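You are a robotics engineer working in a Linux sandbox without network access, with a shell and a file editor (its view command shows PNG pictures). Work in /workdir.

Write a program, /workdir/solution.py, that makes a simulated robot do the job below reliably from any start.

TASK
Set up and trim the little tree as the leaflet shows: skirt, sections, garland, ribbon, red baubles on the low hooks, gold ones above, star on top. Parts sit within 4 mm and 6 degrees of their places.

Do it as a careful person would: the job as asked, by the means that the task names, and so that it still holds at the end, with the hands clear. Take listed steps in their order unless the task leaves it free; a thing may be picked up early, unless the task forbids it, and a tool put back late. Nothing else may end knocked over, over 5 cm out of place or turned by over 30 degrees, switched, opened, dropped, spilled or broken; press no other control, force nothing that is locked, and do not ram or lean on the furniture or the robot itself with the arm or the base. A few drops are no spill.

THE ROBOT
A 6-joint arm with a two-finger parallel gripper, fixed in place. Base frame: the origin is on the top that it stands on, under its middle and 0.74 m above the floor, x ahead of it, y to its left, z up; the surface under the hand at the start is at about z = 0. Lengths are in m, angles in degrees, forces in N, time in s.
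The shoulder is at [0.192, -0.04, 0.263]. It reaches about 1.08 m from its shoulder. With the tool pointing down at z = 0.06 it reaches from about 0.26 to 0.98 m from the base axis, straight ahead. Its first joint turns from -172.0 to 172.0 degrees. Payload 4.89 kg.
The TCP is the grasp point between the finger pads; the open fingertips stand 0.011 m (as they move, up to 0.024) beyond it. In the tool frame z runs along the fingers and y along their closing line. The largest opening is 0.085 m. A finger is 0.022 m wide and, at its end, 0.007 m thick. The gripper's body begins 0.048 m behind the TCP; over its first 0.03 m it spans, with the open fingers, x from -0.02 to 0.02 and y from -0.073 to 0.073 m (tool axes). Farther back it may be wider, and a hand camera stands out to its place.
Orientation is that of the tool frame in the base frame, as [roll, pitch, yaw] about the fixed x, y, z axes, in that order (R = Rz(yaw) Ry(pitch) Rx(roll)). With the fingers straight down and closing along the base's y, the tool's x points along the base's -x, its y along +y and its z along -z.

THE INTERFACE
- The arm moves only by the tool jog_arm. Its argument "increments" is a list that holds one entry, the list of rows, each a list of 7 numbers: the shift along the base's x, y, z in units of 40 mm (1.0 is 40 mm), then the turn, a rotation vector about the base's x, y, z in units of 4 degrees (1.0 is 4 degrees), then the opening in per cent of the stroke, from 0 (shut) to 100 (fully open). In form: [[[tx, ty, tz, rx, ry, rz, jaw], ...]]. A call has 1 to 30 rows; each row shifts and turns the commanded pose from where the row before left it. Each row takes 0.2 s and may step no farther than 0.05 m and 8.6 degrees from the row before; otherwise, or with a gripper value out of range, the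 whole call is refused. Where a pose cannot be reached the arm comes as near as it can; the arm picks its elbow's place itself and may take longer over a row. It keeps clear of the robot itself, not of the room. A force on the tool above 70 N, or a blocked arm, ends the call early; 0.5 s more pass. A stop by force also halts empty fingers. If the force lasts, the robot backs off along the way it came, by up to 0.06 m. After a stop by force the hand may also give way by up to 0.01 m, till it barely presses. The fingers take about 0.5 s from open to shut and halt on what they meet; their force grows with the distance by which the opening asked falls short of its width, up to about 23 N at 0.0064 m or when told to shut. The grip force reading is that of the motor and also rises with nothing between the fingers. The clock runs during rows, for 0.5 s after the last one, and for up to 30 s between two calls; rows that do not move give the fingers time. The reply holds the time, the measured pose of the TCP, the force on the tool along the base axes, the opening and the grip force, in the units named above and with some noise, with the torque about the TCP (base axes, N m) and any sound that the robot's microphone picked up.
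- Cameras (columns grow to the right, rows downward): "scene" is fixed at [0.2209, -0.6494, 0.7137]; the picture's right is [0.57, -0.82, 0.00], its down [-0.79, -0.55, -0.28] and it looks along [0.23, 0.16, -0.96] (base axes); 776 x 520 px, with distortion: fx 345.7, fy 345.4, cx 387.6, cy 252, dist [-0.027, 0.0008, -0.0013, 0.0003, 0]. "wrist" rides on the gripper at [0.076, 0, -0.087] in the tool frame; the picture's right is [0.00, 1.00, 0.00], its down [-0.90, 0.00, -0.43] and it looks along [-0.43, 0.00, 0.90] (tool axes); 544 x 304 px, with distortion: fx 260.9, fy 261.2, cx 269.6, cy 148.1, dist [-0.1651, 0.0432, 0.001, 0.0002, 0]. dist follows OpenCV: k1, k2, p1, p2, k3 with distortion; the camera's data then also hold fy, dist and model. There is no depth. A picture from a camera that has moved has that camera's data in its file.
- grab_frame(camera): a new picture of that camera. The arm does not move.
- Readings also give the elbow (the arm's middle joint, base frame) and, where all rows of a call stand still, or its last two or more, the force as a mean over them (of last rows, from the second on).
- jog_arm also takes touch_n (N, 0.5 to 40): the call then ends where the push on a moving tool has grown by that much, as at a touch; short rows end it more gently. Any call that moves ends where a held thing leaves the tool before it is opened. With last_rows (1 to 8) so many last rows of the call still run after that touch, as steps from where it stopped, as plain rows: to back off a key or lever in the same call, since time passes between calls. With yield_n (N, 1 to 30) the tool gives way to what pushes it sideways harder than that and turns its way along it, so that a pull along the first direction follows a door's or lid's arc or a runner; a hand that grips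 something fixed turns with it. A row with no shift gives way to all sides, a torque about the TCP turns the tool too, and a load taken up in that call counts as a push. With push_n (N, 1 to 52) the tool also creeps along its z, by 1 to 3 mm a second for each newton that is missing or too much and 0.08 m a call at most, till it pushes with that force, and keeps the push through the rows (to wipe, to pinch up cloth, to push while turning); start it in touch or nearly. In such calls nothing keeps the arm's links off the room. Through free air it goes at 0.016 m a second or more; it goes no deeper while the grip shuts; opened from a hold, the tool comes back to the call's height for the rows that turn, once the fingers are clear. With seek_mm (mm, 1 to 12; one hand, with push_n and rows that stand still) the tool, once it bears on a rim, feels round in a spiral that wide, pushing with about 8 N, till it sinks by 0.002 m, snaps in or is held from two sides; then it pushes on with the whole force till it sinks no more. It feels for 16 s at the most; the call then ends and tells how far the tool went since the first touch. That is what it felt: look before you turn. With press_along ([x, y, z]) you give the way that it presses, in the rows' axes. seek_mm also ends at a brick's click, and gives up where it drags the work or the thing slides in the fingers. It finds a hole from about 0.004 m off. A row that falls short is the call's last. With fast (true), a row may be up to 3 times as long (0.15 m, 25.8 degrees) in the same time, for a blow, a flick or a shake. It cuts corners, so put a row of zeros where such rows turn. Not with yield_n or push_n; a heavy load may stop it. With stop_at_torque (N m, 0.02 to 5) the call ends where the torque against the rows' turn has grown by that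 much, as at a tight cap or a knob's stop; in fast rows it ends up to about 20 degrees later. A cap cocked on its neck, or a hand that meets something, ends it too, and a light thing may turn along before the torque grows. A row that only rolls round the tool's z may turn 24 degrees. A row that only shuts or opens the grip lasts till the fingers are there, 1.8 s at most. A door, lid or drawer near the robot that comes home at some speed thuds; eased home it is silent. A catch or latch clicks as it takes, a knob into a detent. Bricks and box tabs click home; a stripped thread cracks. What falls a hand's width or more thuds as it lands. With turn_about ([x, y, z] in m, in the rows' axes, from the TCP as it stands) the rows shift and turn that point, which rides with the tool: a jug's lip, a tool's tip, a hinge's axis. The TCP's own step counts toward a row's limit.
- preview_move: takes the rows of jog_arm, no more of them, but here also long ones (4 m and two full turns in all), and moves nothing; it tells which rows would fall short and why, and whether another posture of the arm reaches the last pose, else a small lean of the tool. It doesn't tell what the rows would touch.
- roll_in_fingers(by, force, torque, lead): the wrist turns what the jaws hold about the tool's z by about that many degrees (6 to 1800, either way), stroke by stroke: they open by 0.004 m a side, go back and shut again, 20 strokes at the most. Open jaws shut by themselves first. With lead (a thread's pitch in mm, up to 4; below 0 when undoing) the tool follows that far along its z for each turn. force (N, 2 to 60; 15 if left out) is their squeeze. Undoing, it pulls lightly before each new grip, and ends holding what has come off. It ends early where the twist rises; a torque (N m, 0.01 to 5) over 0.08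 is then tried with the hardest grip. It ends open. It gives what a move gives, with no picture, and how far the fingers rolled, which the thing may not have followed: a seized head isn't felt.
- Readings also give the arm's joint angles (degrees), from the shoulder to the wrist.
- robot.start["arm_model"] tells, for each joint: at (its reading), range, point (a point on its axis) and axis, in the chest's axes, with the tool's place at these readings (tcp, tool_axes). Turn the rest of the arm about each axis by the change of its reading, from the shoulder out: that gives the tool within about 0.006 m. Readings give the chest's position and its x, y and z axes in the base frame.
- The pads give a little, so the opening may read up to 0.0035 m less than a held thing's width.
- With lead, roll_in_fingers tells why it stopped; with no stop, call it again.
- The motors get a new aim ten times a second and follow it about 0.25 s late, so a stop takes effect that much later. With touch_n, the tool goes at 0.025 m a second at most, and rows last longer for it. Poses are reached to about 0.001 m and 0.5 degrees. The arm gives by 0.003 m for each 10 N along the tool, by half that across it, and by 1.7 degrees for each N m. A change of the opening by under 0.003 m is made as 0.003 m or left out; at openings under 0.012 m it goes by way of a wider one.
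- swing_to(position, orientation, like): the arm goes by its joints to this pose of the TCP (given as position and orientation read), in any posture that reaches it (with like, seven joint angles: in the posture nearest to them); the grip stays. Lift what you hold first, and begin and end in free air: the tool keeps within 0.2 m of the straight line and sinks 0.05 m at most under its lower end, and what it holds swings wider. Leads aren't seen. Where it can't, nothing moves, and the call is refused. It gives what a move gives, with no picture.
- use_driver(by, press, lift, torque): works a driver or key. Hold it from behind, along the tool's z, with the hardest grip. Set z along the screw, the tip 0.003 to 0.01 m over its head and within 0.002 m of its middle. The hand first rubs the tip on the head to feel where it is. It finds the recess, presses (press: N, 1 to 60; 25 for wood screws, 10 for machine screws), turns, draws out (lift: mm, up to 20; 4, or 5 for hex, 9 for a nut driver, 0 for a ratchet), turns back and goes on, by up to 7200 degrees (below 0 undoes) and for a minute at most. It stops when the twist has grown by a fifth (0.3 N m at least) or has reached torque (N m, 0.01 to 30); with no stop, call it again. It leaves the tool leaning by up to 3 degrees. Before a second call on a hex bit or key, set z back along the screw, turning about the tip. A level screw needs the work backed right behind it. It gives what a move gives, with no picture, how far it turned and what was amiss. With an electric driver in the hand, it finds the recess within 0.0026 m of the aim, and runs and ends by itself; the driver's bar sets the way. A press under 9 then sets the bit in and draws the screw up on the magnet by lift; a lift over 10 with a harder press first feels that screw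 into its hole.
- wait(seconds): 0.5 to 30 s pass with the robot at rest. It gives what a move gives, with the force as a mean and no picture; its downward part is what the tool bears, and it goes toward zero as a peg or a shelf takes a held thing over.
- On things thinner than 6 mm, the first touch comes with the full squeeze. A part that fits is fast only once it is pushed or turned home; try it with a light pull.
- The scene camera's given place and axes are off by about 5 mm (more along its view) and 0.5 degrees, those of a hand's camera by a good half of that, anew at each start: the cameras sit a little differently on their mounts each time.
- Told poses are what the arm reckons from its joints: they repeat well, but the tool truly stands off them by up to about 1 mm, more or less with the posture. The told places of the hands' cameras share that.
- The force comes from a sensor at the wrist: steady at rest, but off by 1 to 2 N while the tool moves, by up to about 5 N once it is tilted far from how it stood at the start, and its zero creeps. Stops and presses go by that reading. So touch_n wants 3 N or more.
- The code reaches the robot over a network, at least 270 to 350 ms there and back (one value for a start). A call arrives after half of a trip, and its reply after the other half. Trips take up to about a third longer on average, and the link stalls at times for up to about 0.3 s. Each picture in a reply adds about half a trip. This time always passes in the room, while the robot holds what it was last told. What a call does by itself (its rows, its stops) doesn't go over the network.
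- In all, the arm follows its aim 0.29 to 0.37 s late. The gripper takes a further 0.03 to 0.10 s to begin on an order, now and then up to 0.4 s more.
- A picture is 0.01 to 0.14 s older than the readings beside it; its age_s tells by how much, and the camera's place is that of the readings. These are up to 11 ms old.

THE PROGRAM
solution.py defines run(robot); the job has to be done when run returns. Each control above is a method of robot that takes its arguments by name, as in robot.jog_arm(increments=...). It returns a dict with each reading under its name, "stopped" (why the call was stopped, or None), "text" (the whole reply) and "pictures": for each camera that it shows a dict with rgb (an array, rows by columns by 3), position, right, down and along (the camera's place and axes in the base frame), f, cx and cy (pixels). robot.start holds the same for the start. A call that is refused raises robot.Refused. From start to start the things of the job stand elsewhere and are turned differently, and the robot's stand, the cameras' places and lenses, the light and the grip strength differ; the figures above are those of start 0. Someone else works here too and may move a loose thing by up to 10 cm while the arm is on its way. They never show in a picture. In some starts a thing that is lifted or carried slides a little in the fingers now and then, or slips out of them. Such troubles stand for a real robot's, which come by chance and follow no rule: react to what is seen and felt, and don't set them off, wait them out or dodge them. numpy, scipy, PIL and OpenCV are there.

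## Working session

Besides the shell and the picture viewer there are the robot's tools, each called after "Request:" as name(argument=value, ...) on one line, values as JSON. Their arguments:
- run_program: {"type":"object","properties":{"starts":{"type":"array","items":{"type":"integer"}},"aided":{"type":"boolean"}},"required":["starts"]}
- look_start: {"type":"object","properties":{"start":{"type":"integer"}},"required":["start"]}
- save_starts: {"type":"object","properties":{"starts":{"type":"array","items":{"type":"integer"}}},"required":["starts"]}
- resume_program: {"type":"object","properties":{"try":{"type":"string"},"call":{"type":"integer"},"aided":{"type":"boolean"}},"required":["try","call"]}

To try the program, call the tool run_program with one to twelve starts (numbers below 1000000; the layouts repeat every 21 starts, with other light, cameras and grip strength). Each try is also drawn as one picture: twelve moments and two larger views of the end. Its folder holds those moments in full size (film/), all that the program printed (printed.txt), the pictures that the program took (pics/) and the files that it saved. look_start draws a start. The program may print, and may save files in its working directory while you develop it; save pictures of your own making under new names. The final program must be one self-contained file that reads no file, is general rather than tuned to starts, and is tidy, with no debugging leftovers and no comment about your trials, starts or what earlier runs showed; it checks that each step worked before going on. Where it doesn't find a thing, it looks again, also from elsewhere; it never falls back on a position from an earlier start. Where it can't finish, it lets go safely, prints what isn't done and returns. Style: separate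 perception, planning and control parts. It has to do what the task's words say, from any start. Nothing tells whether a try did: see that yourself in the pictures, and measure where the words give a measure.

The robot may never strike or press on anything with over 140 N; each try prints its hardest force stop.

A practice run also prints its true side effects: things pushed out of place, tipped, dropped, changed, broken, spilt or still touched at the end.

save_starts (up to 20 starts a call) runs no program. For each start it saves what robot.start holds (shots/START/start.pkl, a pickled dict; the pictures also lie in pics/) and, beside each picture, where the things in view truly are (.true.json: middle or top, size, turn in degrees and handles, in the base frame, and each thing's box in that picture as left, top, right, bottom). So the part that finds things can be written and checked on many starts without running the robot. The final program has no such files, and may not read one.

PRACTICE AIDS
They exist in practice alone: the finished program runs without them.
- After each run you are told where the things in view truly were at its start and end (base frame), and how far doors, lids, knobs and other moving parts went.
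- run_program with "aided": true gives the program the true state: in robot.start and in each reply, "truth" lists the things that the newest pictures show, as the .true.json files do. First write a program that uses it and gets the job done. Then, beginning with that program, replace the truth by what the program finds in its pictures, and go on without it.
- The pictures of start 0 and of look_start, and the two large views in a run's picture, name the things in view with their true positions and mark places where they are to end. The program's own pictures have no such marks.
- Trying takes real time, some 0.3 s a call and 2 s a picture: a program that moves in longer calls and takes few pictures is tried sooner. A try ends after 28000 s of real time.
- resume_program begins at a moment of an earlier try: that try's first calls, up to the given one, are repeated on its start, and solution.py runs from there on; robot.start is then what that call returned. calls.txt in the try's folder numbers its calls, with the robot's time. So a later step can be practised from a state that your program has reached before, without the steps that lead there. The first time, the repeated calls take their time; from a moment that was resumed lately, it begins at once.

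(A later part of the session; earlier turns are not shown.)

```bash
cd /workdir && cat dev/mk.sh && cat /tmp/k.py /tmp/pu.py /tmp/pv.py dev/state.py && ls runs | tail -5 && wc -l src/*.py
```

```text
#!/bin/bash
cd /workdir; cat src/*.py "$@" > solution.py; python3 -m py_compile solution.py
KINDS_TEST=['ribbon']

def _exp(self):
    for kind in KINDS_TEST:
        part=self.scene.parts[kind]; part.frame=upright(self.tree(part.shape.seat*UP),part.frame.yaw); part.astray=False
        radius,height=RING_RIM[kind]; rng=np.random.default_rng(1); D.cur=kind
        off=self.ring_offset(part)
        for k in range(6):
            for target in (np.zeros(3), rng.uniform(.002,.0045)*heading(rng.uniform(0,360))):
                e=off-target
                rim=self.tree.p+target+radius*unit(e)+(part.shape.seat+height+0.45*(-target@unit(e)))*UP
                self.push(rim,BRANCH_RISE*UP-unit(e),np.linalg.norm(e)); new=self.ring_offset(part)
                log('EXP',kind,'target',np.round(1000*target[:2],1),'from',np.round(1000*off[:2],1),'to',np.round(1000*new[:2],1),'wanted %.1f short %.1f side %.1f'%(1000*np.linalg.norm(e),1000*(new-target)@unit(e),1000*np.cross(new-target,unit(e))[2]))
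                off=new
Job.build=_exp
def _cf(self, way, then=()):
    poses = [way[k] for k in np.unique(np.linspace(0, len(way) - 1, 30 - len(then)).round().astype(int))]
    try: t=self.robot.preview_move(increments=[self.rows(poses + list(then))])["text"]
    except self.robot.Refused as e: log('     !! preview REFUSED',e); return False
    if 'fall short' in t: log('     !! preview refused',len(way),len(then),t[:300].replace('\n',' '))
    return 'fall short' not in t
Arm.can_follow=_cf
STATE={'parts': {'skirt': ([0.27027249907298573, -0.4821973691539352, 1.8568994932658886e-05], [[0.9948144755216305, 0.10170624018526575, 1.0675301411949547e-15], [-0.10170624018526538, 0.9948144755216305, 7.326436464059208e-15], [-3.1685013080069775e-16, -7.397019525380996e-15, 1.0]], True), 'stand': ([0.2705740937625298, -0.48286854409024693, 0.0], [[1.0, 6.123233995736766e-17, 0.0], [0.0, 1.0, 0.0], [0.0, 0.0, 1.0]], True), 'large': ([0.2695550496708273, -0.4838325487726245, 0.070499521517567], [[0.9840319073254181, -0.1779921497299799, -1.7002001899692672e-15], [0.17799214972998048, 0.9840319073254181, -1.3927559803805007e-15], [1.9209508667677083e-15, 1.0678940370287565e-15, 1.0]], True), 'middle': ([0.2701329141471573, -0.4822811311158762, 0.14469981226014803], [[0.18805291662783058, 0.9821588978102097, -1.03193800067265e-15], [-0.9821588978102097, 0.1880529166278305, 1.5209611714155397e-15], [1.6878844985351962e-15, 7.275059049867473e-16, 0.9999999999999999]], True), 'small': ([0.45371849735412473, -0.05645709328017636, -7.362858518407489e-10], [[0.9960075320010422, -0.0892692343262357, -5.167472275581855e-15], [0.08926923432623543, 0.9960075320010423, -4.855152229752218e-15], [5.5802570299733896e-15, 4.374471896401622e-15, 0.9999999999999999]], False), 'garland': ([0.27073098154514147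, -0.4834727894509366, 0.1040884325327004], [[0.08350972832758947, -0.9963788324690297, -0.0159795958117056], [0.9964947283722184, 0.08357742342888172, -0.0036153311560849334], [0.004937772881666114, -0.01562166766522449, 0.9998657819419197]], True), 'ribbon': ([0.2705740937625298, -0.48286854409024693, 0.174], [[0.941591867421257, 0.33675622519286874, 0.0], [-0.3367562251928686, 0.9415918674212569, 0.0], [0.0, 0.0, 1.0]], False), 'red 1': ([0.2538734790987717, -0.3288529521799566, 0.005999985359388352], [[0.037448041840054486, -0.9992985760833699, 1.7381853388689822e-14], [0.9992985760833599, 0.03744804184023826, -2.903370595497309e-13], [2.8948249381933133e-13, 2.824221569477974e-14, 0.999999999999991]], False), 'red 2': ([0.25559608902341424, -0.282885217680122, 0.0059999853594016675], [[0.037448041840054486, -0.9992985760833699, 1.7381853388689822e-14], [0.9992985760833599, 0.03744804184023826, -2.903370595497309e-13], [2.8948249381933133e-13, 2.824221569477974e-14, 0.999999999999991]], False), 'red 3': ([0.25731869894805676, -0.23691748318028744, 0.005999985359414984], [[0.037448041840054486, -0.9992985760833699, 1.7381853388689822e-14], [0.9992985760833599, 0.03744804184023826, -2.903370595497309e-13], [2.8948249381933133e-13, 2.824221569477974e-14, 0.999999999999991]], False), 'red 4': ([0.25904130887269927, -0.1909497486804529, 0.0059999853594283], [[0.037448041840054486, -0.9992985760833699, 1.7381853388689822e-14], [0.9992985760833599, 0.03744804184023826, -2.903370595497309e-13], [2.8948249381933133e-13, 2.824221569477974e-14, 0.999999999999991]], False), 'gold 1': ([0.20790574459893674, -0.3271303422553056, 0.005999985359389651], [[0.037448041840054486, -0.9992985760833699, 1.7381853388689822e-14], [0.9992985760833599, 0.03744804184023826, -2.903370595497309e-13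], [2.8948249381933133e-13, 2.824221569477974e-14, 0.999999999999991]], False), 'gold 2': ([0.20962835452357925, -0.28116260775547103, 0.005999985359402967], [[0.037448041840054486, -0.9992985760833699, 1.7381853388689822e-14], [0.9992985760833599, 0.03744804184023826, -2.903370595497309e-13], [2.8948249381933133e-13, 2.824221569477974e-14, 0.999999999999991]], False), 'gold 3': ([0.21135096444822174, -0.23519487325563648, 0.005999985359416283], [[0.037448041840054486, -0.9992985760833699, 1.7381853388689822e-14], [0.9992985760833599, 0.03744804184023826, -2.903370595497309e-13], [2.8948249381933133e-13, 2.824221569477974e-14, 0.999999999999991]], False), 'gold 4': ([0.21307357437286426, -0.1892271387558019, 0.005999985359429599], [[0.037448041840054486, -0.9992985760833699, 1.7381853388689822e-14], [0.9992985760833599, 0.03744804184023826, -2.903370595497309e-13], [2.8948249381933133e-13, 2.824221569477974e-14, 0.999999999999991]], False), 'star': ([0.23792984371478457, -0.14012351491396055, 0.009999985359443388], [[0.037448041840054486, -0.9992985760833699, 1.7381853388689822e-14], [0.9992985760833599, 0.03744804184023826, -2.903370595497309e-13], [2.8948249381933133e-13, 2.824221569477974e-14, 0.999999999999991]], False)}, 'tray': [[0.23433483169813915, -0.2360561782179602, -1.4640584312424764e-08], [[0.037448041840054486, -0.9992985760833699, 1.7381853388689822e-14], [0.9992985760833599, 0.03744804184023826, -2.903370595497309e-13], [2.8948249381933133e-13, 2.824221569477974e-14, 0.999999999999991]]], 'mount': [[-0.0007744021527458629, -0.0007876650167231075, -0.00339933100174448], [[0.9999800230579432, 0.0024363129348451674, -0.005832483546405698], [-0.0024135258371790025, 0.9999894402734063, 0.003910784411476751], [0.005841949851621156, -0.0038966294362289943, 0.9999753436465161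]]], 'white': [1.0605909824371338, 1.019599437713623, 0.9202017784118652], 'leaflet': [0.0821, -0.739, 0.0, -1.0], 'places': [[0.405929835994704, -0.6703249759044674, -8.723464439592928e-09], [0.3007255883656217, -0.9125639864267617, -1.0560414194373858e-09], [0.2290081107143595, -0.6606030326325085, -9.695661613805005e-09], [0.4274301692813881, -0.26764903254809547, -1.0114036381122201e-09]]}
def _restore(r,job,robot):
    S=STATE; sc=job.scene; F=lambda a:Frame(np.array(a[0]),np.array(a[1]))
    sc.tray=F(S['tray']); job.camera.mount=F(S['mount']); job.camera.white=np.array(S['white']); sc.leaflet=upright(S['leaflet'][:3],S['leaflet'][3]); sc.places=[np.array(p) for p in S['places']]
    for k,v in S['parts'].items():
        p=sc.parts[k]; p.frame=F(v); p.fitted=v[2]
        if p.seat is not None and np.linalg.norm((sc.tray@p.seat).p-p.frame.p)>0.004: p.seat=None
    for p in sc.of_kind(*BAUBLES):
        if p.fitted: p.hook=min(range(4),key=lambda k:np.linalg.norm(hung_frame(sc.parts[TIER[p.kind]],k).p-p.frame.p))
_wrap(Job,'__init__',_restore)
061_start10
061_start13
061_start17
061_start3001
061_start6
    18 src/00_head.py
   278 src/10_geom.py
   230 src/20_view.py
   110 src/22_outlines.py
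   236 src/24_find.py
    37 src/26_leaflet.py
   191 src/28_scene.py
   339 src/30_plan.py
   341 src/35_grips.py
    93 src/40_arm.py
   315 src/50_worker.py
   289 src/55_job.py
  2477 total
```

Request:
resume_program(try="061_start1", call=235, aided=true)

```text
start 1: the program ran to its end; ended at 1005 s after 160 calls; force stops 0; side effects: none; picture: runs/062_start1/film.png
truly, at the start (base frame, m): little tree stand middle [0.313, -0.498, 0.047], turned 68.0 degrees; mini red bauble middle [0.255, -0.326, 0.034], turned 88.0 degrees; mini red bauble middle [0.257, -0.281, 0.034], turned 88.0 degrees; large tree section middle [0.304, -0.911, 0.047], turned 99.0 degrees; mini red bauble middle [0.259, -0.235, 0.034], turned 88.0 degrees; mini red bauble middle [0.26, -0.189, 0.034], turned 88.0 degrees; small tree section middle [0.456, -0.054, 0.05], turned 88.0 degrees; mini gold bauble middle [0.209, -0.325, 0.034], turned 88.0 degrees; mini gold bauble middle [0.211, -0.279, 0.034], turned 88.0 degrees; wired bead garland middle [0.231, -0.659, 0.005], turned 91.0 degrees; mini gold bauble middle [0.213, -0.233, 0.034], turned 88.0 degrees; mini gold bauble middle [0.214, -0.187, 0.034], turned 88.0 degrees; middle tree section middle [0.43, -0.266, 0.044], turned 90.0 degrees; wired ribbon hoop middle [0.293, -0.023, 0.009], turned 82.0 degrees; star topper middle [0.239, -0.138, 0.049], turned 88.0 degrees; little tree skirt middle [0.408, -0.669, 0.022], turned 91.0 degrees
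truly, at the end (base frame, m): mini red bauble middle [0.255, -0.326, 0.034], turned 88.0 degrees; mini red bauble middle [0.257, -0.281, 0.034], turned 88.0 degrees; large tree section middle [0.272, -0.482, 0.117], turned 100.0 degrees; mini red bauble middle [0.259, -0.235, 0.034], turned 88.0 degrees; mini red bauble middle [0.26, -0.189, 0.034], turned 88.0 degrees; small tree section middle [0.456, -0.054, 0.05], turned 88.0 degrees; mini gold bauble middle [0.209, -0.325, 0.034], turned 88.0 degrees; mini gold bauble middle [0.211, -0.279, 0.034], turned 88.0 degrees; wired bead garland middle [0.272, -0.482, 0.109], turned 176.0 degrees; mini gold bauble middle [0.213, -0.233, 0.034], turned 88.0 degrees; mini gold bauble middle [0.214, -0.187, 0.034], turned 88.0 degrees; middle tree section middle [0.272, -0.483, 0.188], turned 10.0 degrees; wired ribbon hoop middle [0.27, -0.482, 0.184], turned 58.0 degrees; star topper middle [0.239, -0.138, 0.049], turned 88.0 degrees; little tree skirt middle [0.272, -0.482, 0.023], turned 85.0 degrees
Not in place: small section, ribbon, red bauble 1, red bauble 2, red bauble 3, red bauble 4, gold bauble 1, gold bauble 2, gold bauble 3, gold bauble 4, star.
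```

```bash
cd /workdir && grep -E "EXP|!!" runs/062_start1/log.txt; cat src/55_job.py
```

```text
EXP ribbon target [0. 0.] from [2.1 2. ] to [-0.2 -0.4] wanted 2.9 short -0.4 side 0.2
EXP ribbon target [ 3.1 -1. ] from [-0.2 -0.4] to [ 1.3 -0.7] wanted 3.4 short 1.9 side -0.0
EXP ribbon target [0. 0.] from [ 1.3 -0.7] to [-0.1  0.5] wanted 1.5 short -0.4 side -0.4
EXP ribbon target [ 2.2 -0.7] from [-0.1  0.5] to [ 2.5 -2.2] wanted 2.7 short -0.9 side -1.2
EXP ribbon target [0. 0.] from [ 2.5 -2.2] to [ 1.2 -0.9] wanted 3.4 short 1.5 side -0.2
EXP ribbon target [-2.5  1.3] from [ 1.2 -0.9] to [-0.6  0.1] wanted 4.3 short 2.2 side 0.1
EXP ribbon target [0. 0.] from [-0.6  0.1] to [1.5 0.1] wanted 0.6 short -1.4 side 0.3
EXP ribbon target [-3.4  2.2] from [1.5 0.1] to [-1.1  1.1] wanted 5.3 short 2.6 side 0.1
EXP ribbon target [0. 0.] from [-1.1  1.1] to [ 0.  -0.5] wanted 1.5 short -0.4 side -0.3
EXP ribbon target [3.3 0.6] from [ 0.  -0.5] to [2.3 0.9] wanted 3.5 short 0.8 side 0.6
EXP ribbon target [0. 0.] from [2.3 0.9] to [0.3 0. ] wanted 2.5 short 0.3 side 0.1
EXP ribbon target [-3.8 -0.9] from [0.3 0. ] to [-1.   0.1] wanted 4.2 short 3.0 side -0.3


class Job(Worker):
    """The steps of the leaflet."""
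    ORDER = ("stand", "skirt", "large", "garland", "middle", "ribbon", "small", "red", "gold", "star")
    RING_SLACK = 0.002         # a ring that lies further off the trunk's axis is pushed to the middle
    RING_LIMIT = 0.0035        # and if it stays further off than this, it is laid again
    HOOK_SLACK = 1.8           # a section that is turned by less counts as not turned
    STAR_SLACK = 3.8           # a star that is turned further is put on again
    LEAN_SLACK = 4.5           # and so is a bauble that leans further

    def __init__(self, robot):
        super().__init__(robot)
        self.tried = Counter()     # how often each pair of bauble and hook has been taken up

    @property
    def tree(self):
        """The foot of the tree, turned like the large section."""
        return upright(self.scene.parts["stand"].frame.p * [1, 1, 0], self.scene.parts["large"].frame.yaw)

    def next_kind(self):
        return next((kind for kind in self.ORDER if not all(part.fitted for part in self.scene.of_kind(kind))), None)

    def build(self):
        """Works through the steps, taking each up again after a trouble."""
        tries, trouble = Counter(), None
        while kind := self.next_kind():
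            tries.update([kind, (kind, trouble)])
            if tries[kind] > 4 + 3 * len(self.scene.of_kind(kind)) or (trouble and tries[kind, trouble] > 3):
                raise Failure("the same step keeps failing")
            try:
                if trouble:
                    self.free_hand()
                    self.check_tree()
                self.fit(kind)
                trouble = None
            except Failure as failure:
                trouble = str(failure)
                print(f"Trouble: {trouble}.")

    def fit(self, kind):
        part = self.scene.of_kind(kind)[0]
        if kind == "stand":
            self.survey()
        elif kind == "skirt":
            if not self.make_room():
                self.stack(part)
        elif kind in BAUBLES:
            self.hang(kind)
        elif kind in RINGS:
            self.lay_ring(part)
        elif kind == "star":
            self.align_hooks()
            self.check_baubles()
            self.crown(part)
        else:
            if part.astray and kind in RING_UNDER:
                self.uncover_ring(part)
            self.stack(part)

    def free_hand(self):
        self.withdraw()
        if self.carried:
            self.put_back()

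    def stand_back(self):
        """Leaves the hand empty and well clear of the tree."""
        with suppress(Failure):
            self.free_hand()
        if self.scene.parts["stand"].fitted:
            with suppress(Failure):
                self.look_at(self.tree(0.2 * UP), 0.45, 90, 20)

    # --- Checks ---

    def check_tree(self):
        """Takes note if the tree has been moved."""
        for _ in range(2 * self.scene.parts["stand"].fitted):
            if not self.scene.spot_tree([self.look_at(self.tree.p, 0.36, yaw, 25, True) for yaw in (0, 180)]):
                return

    def check_place(self, part, view=None):
        """Makes sure that a part is in its place on the tree, in a view at hand or else from several sides."""
        part.fitted = (view is not None and self.scene.confirm(part, view)) or any(
            self.scene.confirm(part, self.look_at(*stance)) for stance in checking_views(part, self.tree.p))
        if not part.fitted:
            part.astray, part.hook = True, None
            raise Failure(f"the {part.name} is not in its place")

    def check_bauble(self, part):
        """Makes sure that a bauble hangs on its hook, which may have turned with its section. Tells how far it leans."""
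        section = self.scene.parts[TIER[part.kind]]
        view = self.look_at(*checking_views(part, self.tree.p)[0])
        part.fitted = self.scene.confirm(part, view)
        if not part.fitted:
            self.measure_hooks(part.hook, section)
            view = self.look_at(*checking_views(part, self.tree.p)[0])
            self.check_place(part, view)
        return measure_lean(view, part.kind, hung_frame(section, part.hook))

    def check_baubles(self):
        for part in sorted(self.scene.of_kind(*BAUBLES), key=lambda part: bearing(part.frame.p - self.tree.p)):
            self.check_bauble(part)

    def measure_hooks(self, hook, *sections):
        """Measures how sections on the tree are turned, looking at a hook of the first one. A turn is checked by a new look."""
        for _ in range(3):
            notch, outward = hook_notch(sections[0], hook)
            view, before = self.look_at(notch, 0.22, bearing(outward), 5), [section.frame.yaw for section in sections]
            for section in sections:
                self.check_place(section, view)
                for part in self.scene.hung_on(section):
                    part.frame = hung_frame(section, part.hook)
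            if all(abs(wrap(section.frame.yaw - yaw)) < self.HOOK_SLACK for section, yaw in zip(sections, before)):
                return

    # --- Steps ---

    def make_room(self):
        """Moves the stand a little if the tree would be crowded on it; it is then to be measured anew. Tells whether it did."""
        stand, place = self.scene.parts["stand"], better_site(self.scene)
        if place is not None:
            rests = [[upright(place + z * UP, stand.frame.yaw) for z in (0.02, 0.002)]]
            self.set_down(stand, self.choose_grip(stand, grips_for("stand"), rests), rests)
        return place is not None

    def bring_to_tree(self, part):
        """Takes a part that has been located and brings it over the tree. Returns its way down from there."""
        scene, tree = self.scene, self.tree
        if part.kind == "large":
            _, tree = best_tree(tree.p, scene)
        if part.frame.on_table:
            scene.places.append(part.frame.p)
        grips, entries = grips_for(part.kind), stacking_entries(part.kind, tree)
        choice = self.choose_grip(part, grips, entries)
        if choice is None and part.kind == "star":
            self.shift(part, entries)
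            self.locate(part)
            choice = self.choose_grip(part, grips, entries)
        return self.fetch(part, choice, entries)

    def stack(self, part):
        """Slides a part on to the peg of the one below. Where it meets the peg's top, it is measured anew and tried aside."""
        self.locate(part)
        entry, hover = self.bring_to_tree(part), part.shape.sleeve + 0.012
        self.go([self.hand_for(entry[0])], 0.005)
        for shift in [*np.zeros((2, 3)), *(0.004 * heading(np.arange(0, 360, 60)))]:
            seated = self.hand_for(entry[-1]).shifted(shift)
            self.go([seated.raised(hover)], 0.005)
            short = self.feel(seated.raised(-0.012), 12) - 0.012
            if -0.0055 < short < 0.013:
                break
            self.go([Frame(self.arm.pose.p + (hover - short) * UP, seated.R)], 0.005)
            if short < 0:
                raise Failure(f"there is nothing under the {part.name}")
            self.gauge()
        else:
            raise Failure(f"the {part.name} does not slide home")
        self.let_go(self.grip.sink + short * (short > 0.003))
        part.frame = upright(self.tree(part.shape.seat * UP), part.frame.yaw)
        self.check_place(part)

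    def crown(self, star):
        """Sets the star on top, in line with the hooks."""
        for _ in range(3):
            self.stack(star)
            if abs(wrap(star.frame.yaw - self.tree.yaw, 90)) < self.STAR_SLACK:
                return

    def lay_ring(self, part):
        """Lays a ring round the trunk, unless it lies there already."""
        self.locate(part)
        seat = self.tree(part.shape.seat * UP)
        if np.linalg.norm(part.frame.p - seat) > self.RING_LIMIT:
            entry = self.bring_to_tree(part)
            seated = self.hand_for(entry[-1])
            self.go([self.hand_for(entry[0]), seated.raised(0.01)], 0.01)
            self.feel(seated, 4)
            self.let_go()
        part.frame = upright(seat, part.frame.yaw)
        self.centre_ring(part)

    def uncover_ring(self, section):
        """Makes sure that a section that went astray has not upset the ring that it is to cover."""
        self.locate(section)
        if section.tipped or section.middle[2] > KINDS["large"].seat:
            self.shift(section, stacking_entries(section.kind, self.tree))
        self.centre_ring(self.scene.parts[RING_UNDER[section.kind]])

    def centre_ring(self, part):
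        """Measures a ring on the tree. If it lies aside, pushes it to the middle, up the slope so that it does not jam."""
        radius, height = RING_RIM[part.kind]
        part.fitted = False
        off = self.ring_offset(part)
        for _ in range(3):
            if np.linalg.norm(off) > self.RING_SLACK:
                rim = self.tree.p + radius * unit(off) + (part.shape.seat + height) * UP
                self.push(rim, BRANCH_RISE * UP - unit(off), np.linalg.norm(off))
                off = self.ring_offset(part)
        if np.linalg.norm(off) > self.RING_LIMIT:
            raise Failure(f"the {part.name} does not stay in the middle")
        part.fitted = True

    def ring_offset(self, part):
        """How far a ring lies off the tree's axis, as seen from opposite sides."""
        for yaws in ((0, 180), (90, -90)):
            views = [self.look_at(part.frame.p, 0.16 + part.shape.radius, yaw, 0, True) for yaw in yaws]
            if self.scene.confirm(part, *views):
                return (part.middle - self.tree.p) * [1, 1, 0]
        part.astray = True
        raise Failure(f"the {part.name} is not in its place")

    def hang(self, kind):
        """Hangs one more bauble of a kind, straight. One that cannot be taken the right way is first set down elsewhere."""
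        scene, section = self.scene, self.scene.parts[TIER[kind]]
        loose = [part for part in scene.of_kind(kind) if not part.fitted]
        for part in loose:
            if part.hook is not None:
                return self.check_bauble(part)
            if part.astray:
                self.locate(part)
        free = [k for k in range(4) if k not in [part.hook for part in scene.hung_on(section)]]
        _, part, hook = min(plan_hanging(loose, section, free, self.obstacles(*loose)),
                            key=lambda option: option[0] + 1.5 * self.tried[option[1:]])
        self.tried[part, hook] += 1
        self.measure_hooks(hook, section)
        self.locate(part)
        entries = hanging_entries(section, hook)
        choice = self.choose_grip(part, hanging_grips(part, entries, self.obstacles(part)), entries)
        if choice is None:
            return self.shift(part, entries)
        for _ in range(3):
            self.take(part, choice)
            self.hook_on(section, hook)
            choice = abs(self.check_bauble(part)) > self.LEAN_SLACK and self.choose_grip(part, grips_for(kind), entries)
            if not choice:
                return

    def hook_on(self, section, hook):
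        """Puts the carried bauble on a hook."""
        part = self.carried
        entry = self.bring(lambda: eased_entries(hanging_entries(section, hook), self.grip, self.planned, self.obstacles()))
        threading = [self.hand_for(frame) for frame in entry]
        try:
            self.go(threading, 0.004)
            self.let_go()
        finally:
            if self.carried:
                self.go(threading[1::-1], 0.004)
            else:
                part.frame, part.hook = hung_frame(section, hook), hook

    def shift(self, part, entries):
        """Sets a part down where it can be taken for one of these entries.

        If there is no other way to get it, it may brush past baubles that hang over it.
        """
        scene = self.scene
        pockets = [scene.tray(pocket) for pocket in free_pockets([other for other in scene.in_pockets if other is not part])]
        hanging = [other for other in scene.hung_on(scene.parts["large"]) if other is not part]
        for brushed, rests in product(([], hanging), resting_entries(part, pockets, scene.places, entries, self.obstacles(part))):
            if choice := self.choose_grip(part, spare_grips(part), rests, brushed):
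                break
        self.set_down(part, choice, rests)

    def align_hooks(self):
        """Turns the middle section by one of its hooks till these stand over those of the large one."""
        large, middle = self.scene.parts["large"], self.scene.parts["middle"]
        for pushes in range(4):
            hook = round((45 - middle.frame.yaw) / 90) % 4
            self.measure_hooks(hook, middle, large)
            off = wrap(middle.frame.yaw - large.frame.yaw, 90)
            if abs(off) < self.HOOK_SLACK or pushes == 3:
                return
            yaw = middle.frame.yaw + 90 * hook - off
            radius, direction = middle.shape.hook + 0.012, heading(yaw - 90 * np.sign(off))
            wire = middle.frame.p + radius * heading(yaw) + 0.005 * UP - 0.0013 * direction
            self.push(wire, direction, radius * np.radians(abs(off)))


def run(robot):
    job = Job(robot)
    try:
        job.build()
    except Failure as trouble:
        print(f"Giving up: {trouble}.")
    job.stand_back()
    undone = [part.name for part in job.scene.parts.values() if not part.fitted]
    print("Not in place: " + ", ".join(undone) + "." if undone else "The tree is set up and trimmed.")
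```

```bash
cd /workdir && cat src/50_worker.py src/40_arm.py
```

```text
class Worker:
    """Moves the hand among the things of the scene, looks at them, and takes and carries them."""

    def __init__(self, robot):
        self.arm = Arm(robot)
        self.scene = Scene()
        self.camera = Camera()
        self.ground = 0.0      # nothing is planned below this height
        self.carried = None    # the part in the hand
        self.planned = self.grip = None    # how it was to be gripped, and how it is; then half the retreat will do
        self.origin = None     # where it rested before
        self.spent = set()     # pairs of part and grip that have failed

    # --- Moving ---

    def obstacles(self, *without):
        parts = [part for part in self.scene.parts.values() if part is not self.carried and part not in without]
        return Obstacles(parts, self.scene.tray, self.scene.leaflet, self.ground)

    @property
    def load(self):
        return self.carried and load_spheres(self.carried.kind, self.grip.held)

    def check_hold(self):
        """Raises a failure if the carried part has left the fingers."""
        part = self.carried
        if part and self.arm.gap < EMPTY_GAP:
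            self.scene.let_fall(part, (self.arm.pose @ self.grip.held).p)
            self.carried = None
            raise Failure(f"the {part.name} slipped out of the fingers")

    @property
    def gap(self):
        """The widest that the fingers will be on the next move."""
        return self.arm.gap if self.carried else max(self.arm.gap, self.arm.opening)

    def pace(self, way):
        """The length of the rows along a way. They are short where there is little room, since the arm cuts corners."""
        room = clearances(way, self.gap, self.obstacles(), self.load)
        return np.clip(1.6 * ndimage.minimum_filter1d(room, 3), 0.005, 0.04)

    def go(self, way, step=None):
        """Runs along a way through free air, and checks that the hand and its load have arrived."""
        arm = self.arm
        arrived = arm.follow(way, step or self.pace(way))
        if not arrived or np.linalg.norm(arm.pose.p - way[-1].p) > 0.0012:
            arm.rest()
        arm.reckon()
        self.check_hold()
        if not arrived or np.linalg.norm(arm.pose.p - way[-1].p) > 0.003:
            raise Failure("the hand was held up on its way")

    def feel(self, pose, force, step=0.0015):
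        """Creeps to a pose. If it meets something, tells how far short of the pose the hand is then."""
        met = self.arm.feel(pose, force, step)
        if not met and np.linalg.norm(self.arm.pose.p - pose.p) > 0.003:
            self.arm.rest()
        self.check_hold()
        short = float(np.linalg.norm(self.arm.pose.p - pose.p))
        return short if met or short > 0.003 else 0.0

    def way_to(self, goal, then=()):
        """A clear way that the robot agrees to, with the poses that are to follow it; None if there is none."""
        ways = clear_ways(self.arm.pose, goal, self.gap, self.obstacles(), self.load)
        return next((way for way in islice(ways, 5) if self.arm.can_follow(way, then)), None)

    def withdraw(self):
        """Takes the hand a little away from whatever it is near."""
        self.arm.reckon()
        ways = withdrawing_ways(self.arm.pose, self.arm.gap, self.obstacles(), self.load)
        if way := next(filter(self.arm.can_follow, ways), None):
            self.feel(way[-1], 10, 0.005)
            self.arm.reckon()

    def push(self, point, direction, distance):
        """Pushes a light thing, by about this distance, with the side of the shut fingers till they are at the point."""
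        self.arm.opening = 0.0
        for stroke in pushing_ways(point, direction, distance + 0.008, self.obstacles()):
            way = self.way_to(stroke[0], stroke[1:])
            if way:
                self.go(way)
                if not self.feel(stroke[-2], 5, 0.003):
                    self.feel(stroke[-1], 6, 0.0007)
                return self.go(stroke[-2::-1], 0.006)
        raise Failure("there is no room to push")

    # --- Looking ---

    def look(self):
        return View(self.arm.picture(), self.arm.pose, self.arm.gap, self.camera)

    def look_from(self, poses):
        """A view from the first of these poses that can be reached; None if there is none."""
        if way := next(filter(None, map(self.way_to, poses[:24:3])), None):
            self.go(way)
            return self.look()
        return None

    def look_at(self, target, distance, yaw=0.0, lean=FROM_ABOVE, keep_yaw=False):
        loose_yaw = None if keep_yaw else self.arm.pose.yaw
        view = self.look_from(viewing_poses(np.array(target), distance, yaw, lean, self.obstacles(), loose_yaw))
        if view is None:
            raise Failure("there is no place to look from")
        return view

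    def look_round(self, part, distance):
        """Slanting views of a loose part, each from another side."""
        poses = slanting_poses(part.middle, distance, self.arm.pose.yaw, self.obstacles(), self.obstacles(part))
        while view := self.look_from(poses):
            yield view
            poses = [pose for pose in poses if np.linalg.norm(pose(CAMERA_AT) - view.eye.p) > 0.6 * distance]

    def overview(self, yaw, x=0.33):
        return [self.look_at([x, y, 0], 0.48, yaw, -10, True) for y in (-0.8, -0.45, -0.1)]

    def survey(self):
        """Finds the leaflet and the kit from high up, and calibrates the camera on the stand."""
        scene, stand = self.scene, self.scene.parts["stand"]
        self.go([self.arm.pose.raised(max(0.0, 0.37 - self.arm.pose.p[2]))])
        self.ground = LEAFLET_HEIGHT * np.cos(np.radians(LEAFLET_LEAN)) - 0.02
        for yaw, x in ((180, 0.33), (90, 0.25), (-90, 0.4)):
            views = self.overview(yaw, x)
            if scene.spot_kit(views):
                break
        for sideways in ((-0.55, -0.75), (-0.9, -0.7, -0.5), (-0.6, -0.4, -0.2)):
            scene.leaflet = scene.leaflet or find_leaflet([self.look_at([0.05, y, 0.08], 0.5, 0, 15, True) for y in sideways])
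        if scene.leaflet is None or any(part.frame is None for part in scene.parts.values()):
            raise Failure("the leaflet or some of the kit is not to be seen")
        self.ground = 0.0
        for _ in range(3):
            stand.frame = upright(stand.frame.p * [1, 1, 0])
            close = [self.look_at(stand.frame.p, 0.25, yaw, 0, True) for yaw in (0, 90, 180, -120)]
            if calibrate([(stand, close)] + [(part, views) for part in scene.of_kind("skirt", "garland")]) > LEAST_SHARE["stand"]:
                stand.fitted = True
                scene.spot_kit(views)
                return
            self.locate(stand)
        raise Failure("the stand cannot be measured")

    def locate(self, part):
        """Measures a loose part from close by. Where it is no longer in its place, it is sought further afield."""
        if self.close_up(part):
            return
        last, ruled_out = part.frame, []
        for views, centre, radius in self.searches(part):
            for _ in range(2):
                if not self.scene.glimpse(part, views, centre, radius, ruled_out):
                    break
                ruled_out.append(part.middle)
                if self.close_up(part):
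                    return
                part.frame = last
        raise Failure(f"the {part.name} is not to be found")

    def searches(self, part):
        """Views in which to seek a lost part, with the centre and radius of what they show."""
        foot = self.scene.parts["stand"].frame.p
        yield list(islice(self.look_round(part, 0.38), 2)), part.middle, 0.25
        yield self.overview(180), *EVERYWHERE
        for yaw in range(0, 360, 90) if part.kind in TRINKETS else ():
            yield [self.look_at(foot + 0.08 * heading(yaw), 0.3, yaw + side, 30) for side in (-25, 25)], foot, 0.25
        yield self.overview(90, 0.2), *EVERYWHERE
        yield self.overview(-90, 0.45), *EVERYWHERE

    def close_up(self, part):
        """Looks at a loose part till it is seen where it was expected. Tells whether it was."""
        for _ in range(3):
            before = part.middle
            if not self.sight(part):
                return False
            if np.linalg.norm(part.middle - before) < 0.02:
                return True
        return False

    def sight(self, part):
        """Looks for a loose part about where it was. Tells whether it was found."""
        scene, before = self.scene, part.middle
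        distance = 0.19 if part.kind in TRINKETS else 0.2 + 1.1 * part.shape.radius
        if part.seat is not None:
            if not scene.spot_tray([self.look_at(scene.tray.p, 0.26)], scene.tray.p, 0.13):
                return False
            if not part.astray or np.linalg.norm(part.middle - before) > 0.005:
                return True
        elif not part.astray:
            if part.kind in TRINKETS or scene.spot_level(part, [self.look_at(part.frame.p, distance)], before, 0.13):
                return True
        views, sides = [], self.look_round(part, distance)
        for more in (3, 2):
            views += islice(sides, more)
            if len(views) < 2:
                return False
            if part.seat is not None and scene.refine(part, views):
                return True
            part.seat = None
            if scene.spot_fallen(part, views):
                return True
        return False

    # --- Handling ---

    def choose_grip(self, part, grips, entries, brushed=()):
        """A grip with which the part can be taken, carried and set in its place, and the way to it; None if there is none."""
        obstacles = self.obstacles(part, *brushed)
        grips = [grip for grip in grips if (part, grip) not in self.spent] or grips
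        for _, grip in rank_grips(part, grips, entries, obstacles, 10):
            hand = part.frame @ grip.hand
            taking = [hand] + leaving_poses(part, hand)
            self.arm.opening = grip.opening
            way = self.way_to(hand.backed(APPROACH), taking)
            for entry in rank_entries(entries, grip, obstacles, hand)[:3 * bool(way)]:
                placing, load = placing_poses(entry, grip), load_spheres(part.kind, grip.held)
                carrying = next(clear_ways(taking[-1], placing[0], grip.width, obstacles, load), None)
                if carrying and self.arm.can_follow(way + taking + carrying, placing):
                    return grip, way
        return None

    def take(self, part, choice):
        """Grips a part, lifts it and measures how it sits in the hand."""
        if choice is None:
            part.astray = True
            raise Failure(f"there is no way to grip the {part.name}")
        arm, (grip, way) = self.arm, choice
        try:
            self.go(way)
            short = self.close_on(part, grip)
        except Failure:
            part.astray = True
            self.spent.add((part, grip))
            raise
        self.carried, self.origin = part, part.frame
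        self.planned, self.grip = grip, replace(grip, hand=grip.hand.backed(short), retreat=grip.retreat / 2)
        leaving = leaving_poses(part, arm.aim)
        part.seat, part.hook, part.fitted = None, None, False
        self.go(leaving, 0.006)
        self.gauge()

    def close_on(self, part, grip):
        """Looks once more, goes in and shuts the fingers. Tells how far short of the planned grip they are."""
        if not self.scene.refine(part, [self.look()]):
            raise Failure(f"the {part.name} is not where it was")
        hand = part.frame @ grip.hand
        if self.feel(hand.backed(0.02), 5, 0.004) or (short := self.feel(hand, 5)) > 0.005:
            raise Failure(f"the hand met something on its way to the {part.name}")
        self.arm.grip(0)
        if not self.arm.holds(grip.width):
            self.arm.grip(grip.opening)
            raise Failure(f"the fingers missed the {part.name}")
        return short

    def gauge(self):
        """Measures how the carried part sits in the hand."""
        part = self.carried
        if not self.arm.holds(self.grip.width):
            raise Failure(f"the {part.name} has shifted in the fingers")
        fix = measure_held(self.look(), part.kind, self.grip.held)
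        if convincing(fix, part.kind):
            self.grip = replace(self.grip, hand=fix.frame.inverse())

    def hand_for(self, frame):
        return frame @ self.grip.hand

    def carry(self, entries):
        """Carries the part to the start of the first of these entries that can be reached."""
        for entry in entries[:6]:
            placing = placing_poses(entry, self.grip)
            if way := self.way_to(placing[0], placing[1:]):
                self.go(way)
                return entry
        raise Failure(f"there is no way to carry the {self.carried.name}")

    def bring(self, ranked_entries):
        """Carries the part to an entry that is still clear once it is known how the part sits in the hand there."""
        for _ in range(3):
            entry = self.carry(ranked_entries())
            self.gauge()
            placing = placing_poses(entry, self.grip)
            if clearances(placing, self.grip.release, self.obstacles()).min() > -0.005 and self.arm.can_follow(placing):
                return entry
        raise Failure(f"there is no room to set the {self.carried.name} in")

    def fetch(self, part, choice, entries):
        """Takes a part and brings it to the best of these entries."""
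        self.take(part, choice)
        return self.bring(lambda: rank_entries(entries, self.grip, self.obstacles(), self.arm.pose))

    def let_go(self, sink=0.0):
        """Opens the fingers and draws them back. With sink, they first loosen and let the part slide that far down."""
        part, arm = self.carried, self.arm
        self.check_hold()
        part.frame, part.astray, self.carried = arm.pose @ self.grip.held, True, None
        if sink:
            arm.grip(self.grip.width + 0.003)
            self.feel(arm.aim.raised(-sink), 5)
        arm.grip(self.grip.release)
        try:
            self.go([arm.aim.backed(self.planned.retreat)], 0.008)
        except Failure:
            self.withdraw()

    def set_down(self, part, choice, rests):
        """Takes a part and sets it down on the best of these ways."""
        rest = self.fetch(part, choice, rests)
        self.go([self.hand_for(rest[0])], 0.005)
        self.feel(self.hand_for(rest[-1].raised(-0.008)), 4)
        self.let_go()

    def put_back(self):
        """Sets the carried part down where it was taken or, if there is no way there, under the hand."""
        above = self.origin.raised(0.03)
        way = self.way_to(self.hand_for(above)) or self.way_to(above @ self.planned.hand)
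        if way:
            self.go(way)
        self.feel(self.arm.pose.raised(-self.arm.pose.p[2]), 5)
        self.let_go()


# ======================================================================================
# Control
# ======================================================================================

class Failure(Exception):
    """A step did not work as planned."""


class Arm:
    """Turns ways and grips into the robot's calls and keeps its newest readings."""

    def __init__(self, robot):
        self.robot = robot
        self.reading = robot.start
        self.opening = min(self.gap, STROKE)
        self.aim = self.pose

    @property
    def pose(self):
        R = Rotation.from_euler("xyz", self.reading["orientation"], degrees=True).as_matrix()
        return Frame(np.array(self.reading["position"], float), R)

    @property
    def gap(self):
        return float(self.reading["finger_gap"])

    def holds(self, width):
        """Whether the fingers have stopped on a thing of this width."""
        return abs(self.gap - width) < 0.003 and self.gap > EMPTY_GAP

    def rows(self, poses):
        rows = []
        for last, pose in zip([self.aim] + poses, poses):
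            spin_by = Rotation.from_matrix(pose.R @ last.R.T).as_rotvec(degrees=True)
            rows.append([float(v) for v in (*((pose.p - last.p) / 0.04), *(spin_by / 4), 100 * self.opening / STROKE)])
        return rows

    def can_follow(self, way, then=()):
        """Whether the robot itself finds a way, and the poses that follow it, to be in its reach."""
        poses = [way[k] for k in np.unique(np.linspace(0, len(way) - 1, 30 - len(then)).round().astype(int))]
        try:
            return "fall short" not in self.robot.preview_move(increments=[self.rows(poses + list(then))])["text"]
        except self.robot.Refused:
            return False

    def jog(self, poses, **options):
        """One row for each pose. Tells whether all rows ran."""
        rows = self.rows(poses)
        for first in range(0, len(rows), 30):
            self.reading = self.robot.jog_arm(increments=[rows[first:first + 30]], **options)
            if self.reading["stopped"]:
                self.aim = self.pose
                return False
        self.aim = poses[-1]
        return True

    def follow(self, way, step):
        """Runs along a way in rows of this length (one for all of it, or one for each leg), starting and stopping smoothly."""
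        poses, angle = [self.aim] + list(way), np.clip(300 * step, 3.0, 7.5)
        turns = Rotation.from_matrix([f.R for f in poses])
        points = np.array([f.p for f in poses])
        cost = np.maximum(np.linalg.norm(np.diff(points, axis=0), axis=1) / step,
                          np.degrees((turns[1:] * turns[:-1].inv()).magnitude()) / angle) + 1e-6
        marks = np.concatenate([[0], np.cumsum(cost)])
        n = int(np.ceil(marks[-1] + 2))
        pace = np.minimum(np.minimum(np.arange(1, n + 1), np.arange(n, 0, -1)) / 3, 1)
        at = np.minimum(np.cumsum(pace) / pace.sum(), 1) * marks[-1]
        rows = [Frame(np.array([np.interp(s, marks, points[:, k]) for k in range(3)]), R)
                for s, R in zip(at, Slerp(marks, turns)(at).as_matrix())]
        return self.jog(rows + rows[-1:])

    def reckon(self):
        """In free air the measured pose is the commanded one: this takes out what has crept in."""
        self.aim = self.pose

    def feel(self, pose, force, step=0.0015):
        """Creeps straight to a pose. Tells whether it met something on the way."""
        way = straight(self.aim, pose, step)
        return not self.jog(way, touch_n=force)

    def grip(self, opening):
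        self.opening = float(np.clip(opening, 0, STROKE))
        self.jog([self.aim])

    def rest(self):
        """Lets the arm come to rest."""
        self.reading = self.robot.wait(seconds=0.5)

    def picture(self):
        return self.robot.grab_frame(camera="wrist")["pictures"]["wrist"]
```

```bash
cd /workdir && cat dev/rs.py | head -50; grep -nE "garland|ring_offset" runs/061_start1/log.txt | head -40
```

```text
"""usage: rs.py run picture-number : writes dev/state.py, prints the call to resume at"""
exec(open('/workdir/dev/pl.py').read())
import re
run,n=sys.argv[1],int(sys.argv[2])
f=glob.glob(f'/workdir/runs/{run}/p{n:03d}_*.pkl')[0]; d=pickle.load(open(f,'rb'))
first=pickle.load(open(sorted(glob.glob(f'/workdir/runs/{run}/p*_skirt_*.pkl'))[0],'rb'))
leaf=[l for l in open(f'/workdir/runs/{run}/log.txt') if l.startswith('leaflet (')][0]
nums=[float(x) for x in re.findall(r'-?\d+\.\d*(?:e-?\d+)?',leaf)]
S=dict(parts={k:(v[1].tolist(),v[2].tolist(),bool(v[3])) for k,v in d['parts'].items()},tray=[a.tolist() for a in d['tray']],mount=[a.tolist() for a in d['mount']],white=d['white'].tolist(),leaflet=nums,
  places=[first['parts'][k][1].tolist() for k in ('skirt','large','garland','middle','ribbon','small') if d['parts'][k][3]])
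open('/workdir/dev/state.py','w').write('STATE='+repr(S)+'''
def _restore(r,job,robot):
    S=STATE; sc=job.scene; F=lambda a:Frame(np.array(a[0]),np.array(a[1]))
    sc.tray=F(S['tray']); job.camera.mount=F(S['mount']); job.camera.white=np.array(S['white']); sc.leaflet=upright(S['leaflet'][:3],S['leaflet'][3]); sc.places=[np.array(p) for p in S['places']]
    for k,v in S['parts'].items():
        p=sc.parts[k]; p.frame=F(v); p.fitted=v[2]
        if p.seat is not None and np.linalg.norm((sc.tray@p.seat).p-p.frame.p)>0.004: p.seat=None
    for p in sc.of_kind(*BAUBLES):
        if p.fitted: p.hook=min(range(4),key=lambda k:np.linalg.norm(hung_frame(sc.parts[TIER[p.kind]],k).p-p.frame.p))
_wrap(Job,'__init__',_restore)
''')
calls=[l.split() for l in open(f'/workdir/runs/{run}/calls.txt') if 'grab_frame' in l and l[0].isdigit()]
print(f.split('/')[-1],'resume at call',int(calls[n-1][0])-1,calls[n-1])
10:     fix garland OK 0.61/228 [ 0.2287 -0.6567 -0.    ] yaw -0.0 tilt 0.0 err -2 2 -0 y-0 tilt 0/0 
26:     fix garland OK 0.85/232 [ 0.229  -0.6606 -0.    ] yaw -0.0 tilt 0.0 err -2 -2 -0 y-0 tilt 0/0 
53:     fix garland OK 0.83/232 [ 0.2292 -0.6605 -0.    ] yaw -0.0 tilt 0.0 err -2 -2 -0 y-0 tilt 0/0 
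65:     fix garland OK 0.83/232 [ 0.2288 -0.6608 -0.    ] yaw -0.0 tilt 0.0 err -2 -2 -0 y-0 tilt 0/0 
92:     fix garland OK 0.84/233 [ 0.2289 -0.661  -0.    ] yaw -0.0 tilt 0.0 err -2 -2 -0 y-0 tilt 0/0 
104:     fix garland OK 0.84/232 [ 0.2289 -0.6608 -0.    ] yaw -0.0 tilt 0.0 err -2 -2 -0 y-0 tilt 0/0 
140:== garland t 414.6 cpu 225
141:  # p040_garland_locate_sight t 418.7 hand [ 0.251 -0.699  0.168] [120. -20.   0.]
142:     fix garland OK 0.78/91 [ 0.2298 -0.6603 -0.    ] yaw 0.0 tilt 0.0 err -1 -1 -0 y0 tilt 0/0 
143:   grip garland [-165.   -0.   -0.] world [-165.   -0.    0.]
144:  # p041_garland_take_close_on t 427.3 hand [ 0.246 -0.722  0.071] [-165.   -0.    0.]
145:     fix garland OK 0.62/76 [ 0.2297 -0.6599 -0.    ] yaw -0.0 tilt 0.0 err -1 -1 -0 y-0 tilt 0/0 
149:  # p042_garland_take_gauge t 438.2 hand [ 0.246 -0.722  0.047] [-165.    0.    0.]
150:     fix garland OK 0.48/60 [ 0.2301 -0.6609  0.0193] yaw 0.2 tilt 0.4 err -1 0 -1 y-0 tilt 0/0 change [ 0.  -1.  -1.6] [-0.3 -0.   0.2]
151:  # p043_garland_bring_gauge t 445.0 hand [ 0.333 -0.471  0.207] [-80.  -0.  -0.]
152:     fix garland OK 0.59/61 [ 0.2701 -0.4827  0.1799] yaw 85.3 tilt 1.1 err -1 -1 -0 y-0 tilt 1/1 change [-0.8  0.7  0.6] [0.5 0.7 0.3]
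154:  # p044_garland_centre_ring_ring_offset t 468.6 hand [ 0.272 -0.483  0.231] [ 0. -0. -0.]
155:  # p045_garland_centre_ring_ring_offset t 476.2 hand [ 0.27  -0.483  0.233] [180.   0.  -0.]
156:     fix garland OK 0.62/164 [ 0.2707 -0.4835  0.1041] yaw 85.2 tilt 0.9 err -1 -1 0 y-0 tilt 1/0 
188:  # p055_ribbon_centre_ring_ring_offset t 587.1 hand [ 0.265 -0.483  0.286] [0. 0. 0.]
189:  # p056_ribbon_centre_ring_ring_offset t 596.2 hand [ 0.275 -0.484  0.286] [-180.   -0.   -0.]
195:  # p057_ribbon_centre_ring_ring_offset t 623.7 hand [ 0.267 -0.481  0.287] [-0. -0.  0.]
196:  # p058_ribbon_centre_ring_ring_offset t 631.5 hand [ 0.278 -0.48   0.287] [180.   0.   0.]
202:  # p059_ribbon_centre_ring_ring_offset t 658.4 hand [ 0.269 -0.479  0.289] [0. 0. 0.]
203:  # p060_ribbon_centre_ring_ring_offset t 665.9 hand [ 0.281 -0.479  0.289] [180.   0.  -0.]
209:  # p061_ribbon_centre_ring_ring_offset t 692.5 hand [ 0.268 -0.48   0.289] [-0. -0.  0.]
210:  # p062_ribbon_centre_ring_ring_offset t 700.2 hand [ 0.278 -0.48   0.288] [-180.    0.   -0.]
```

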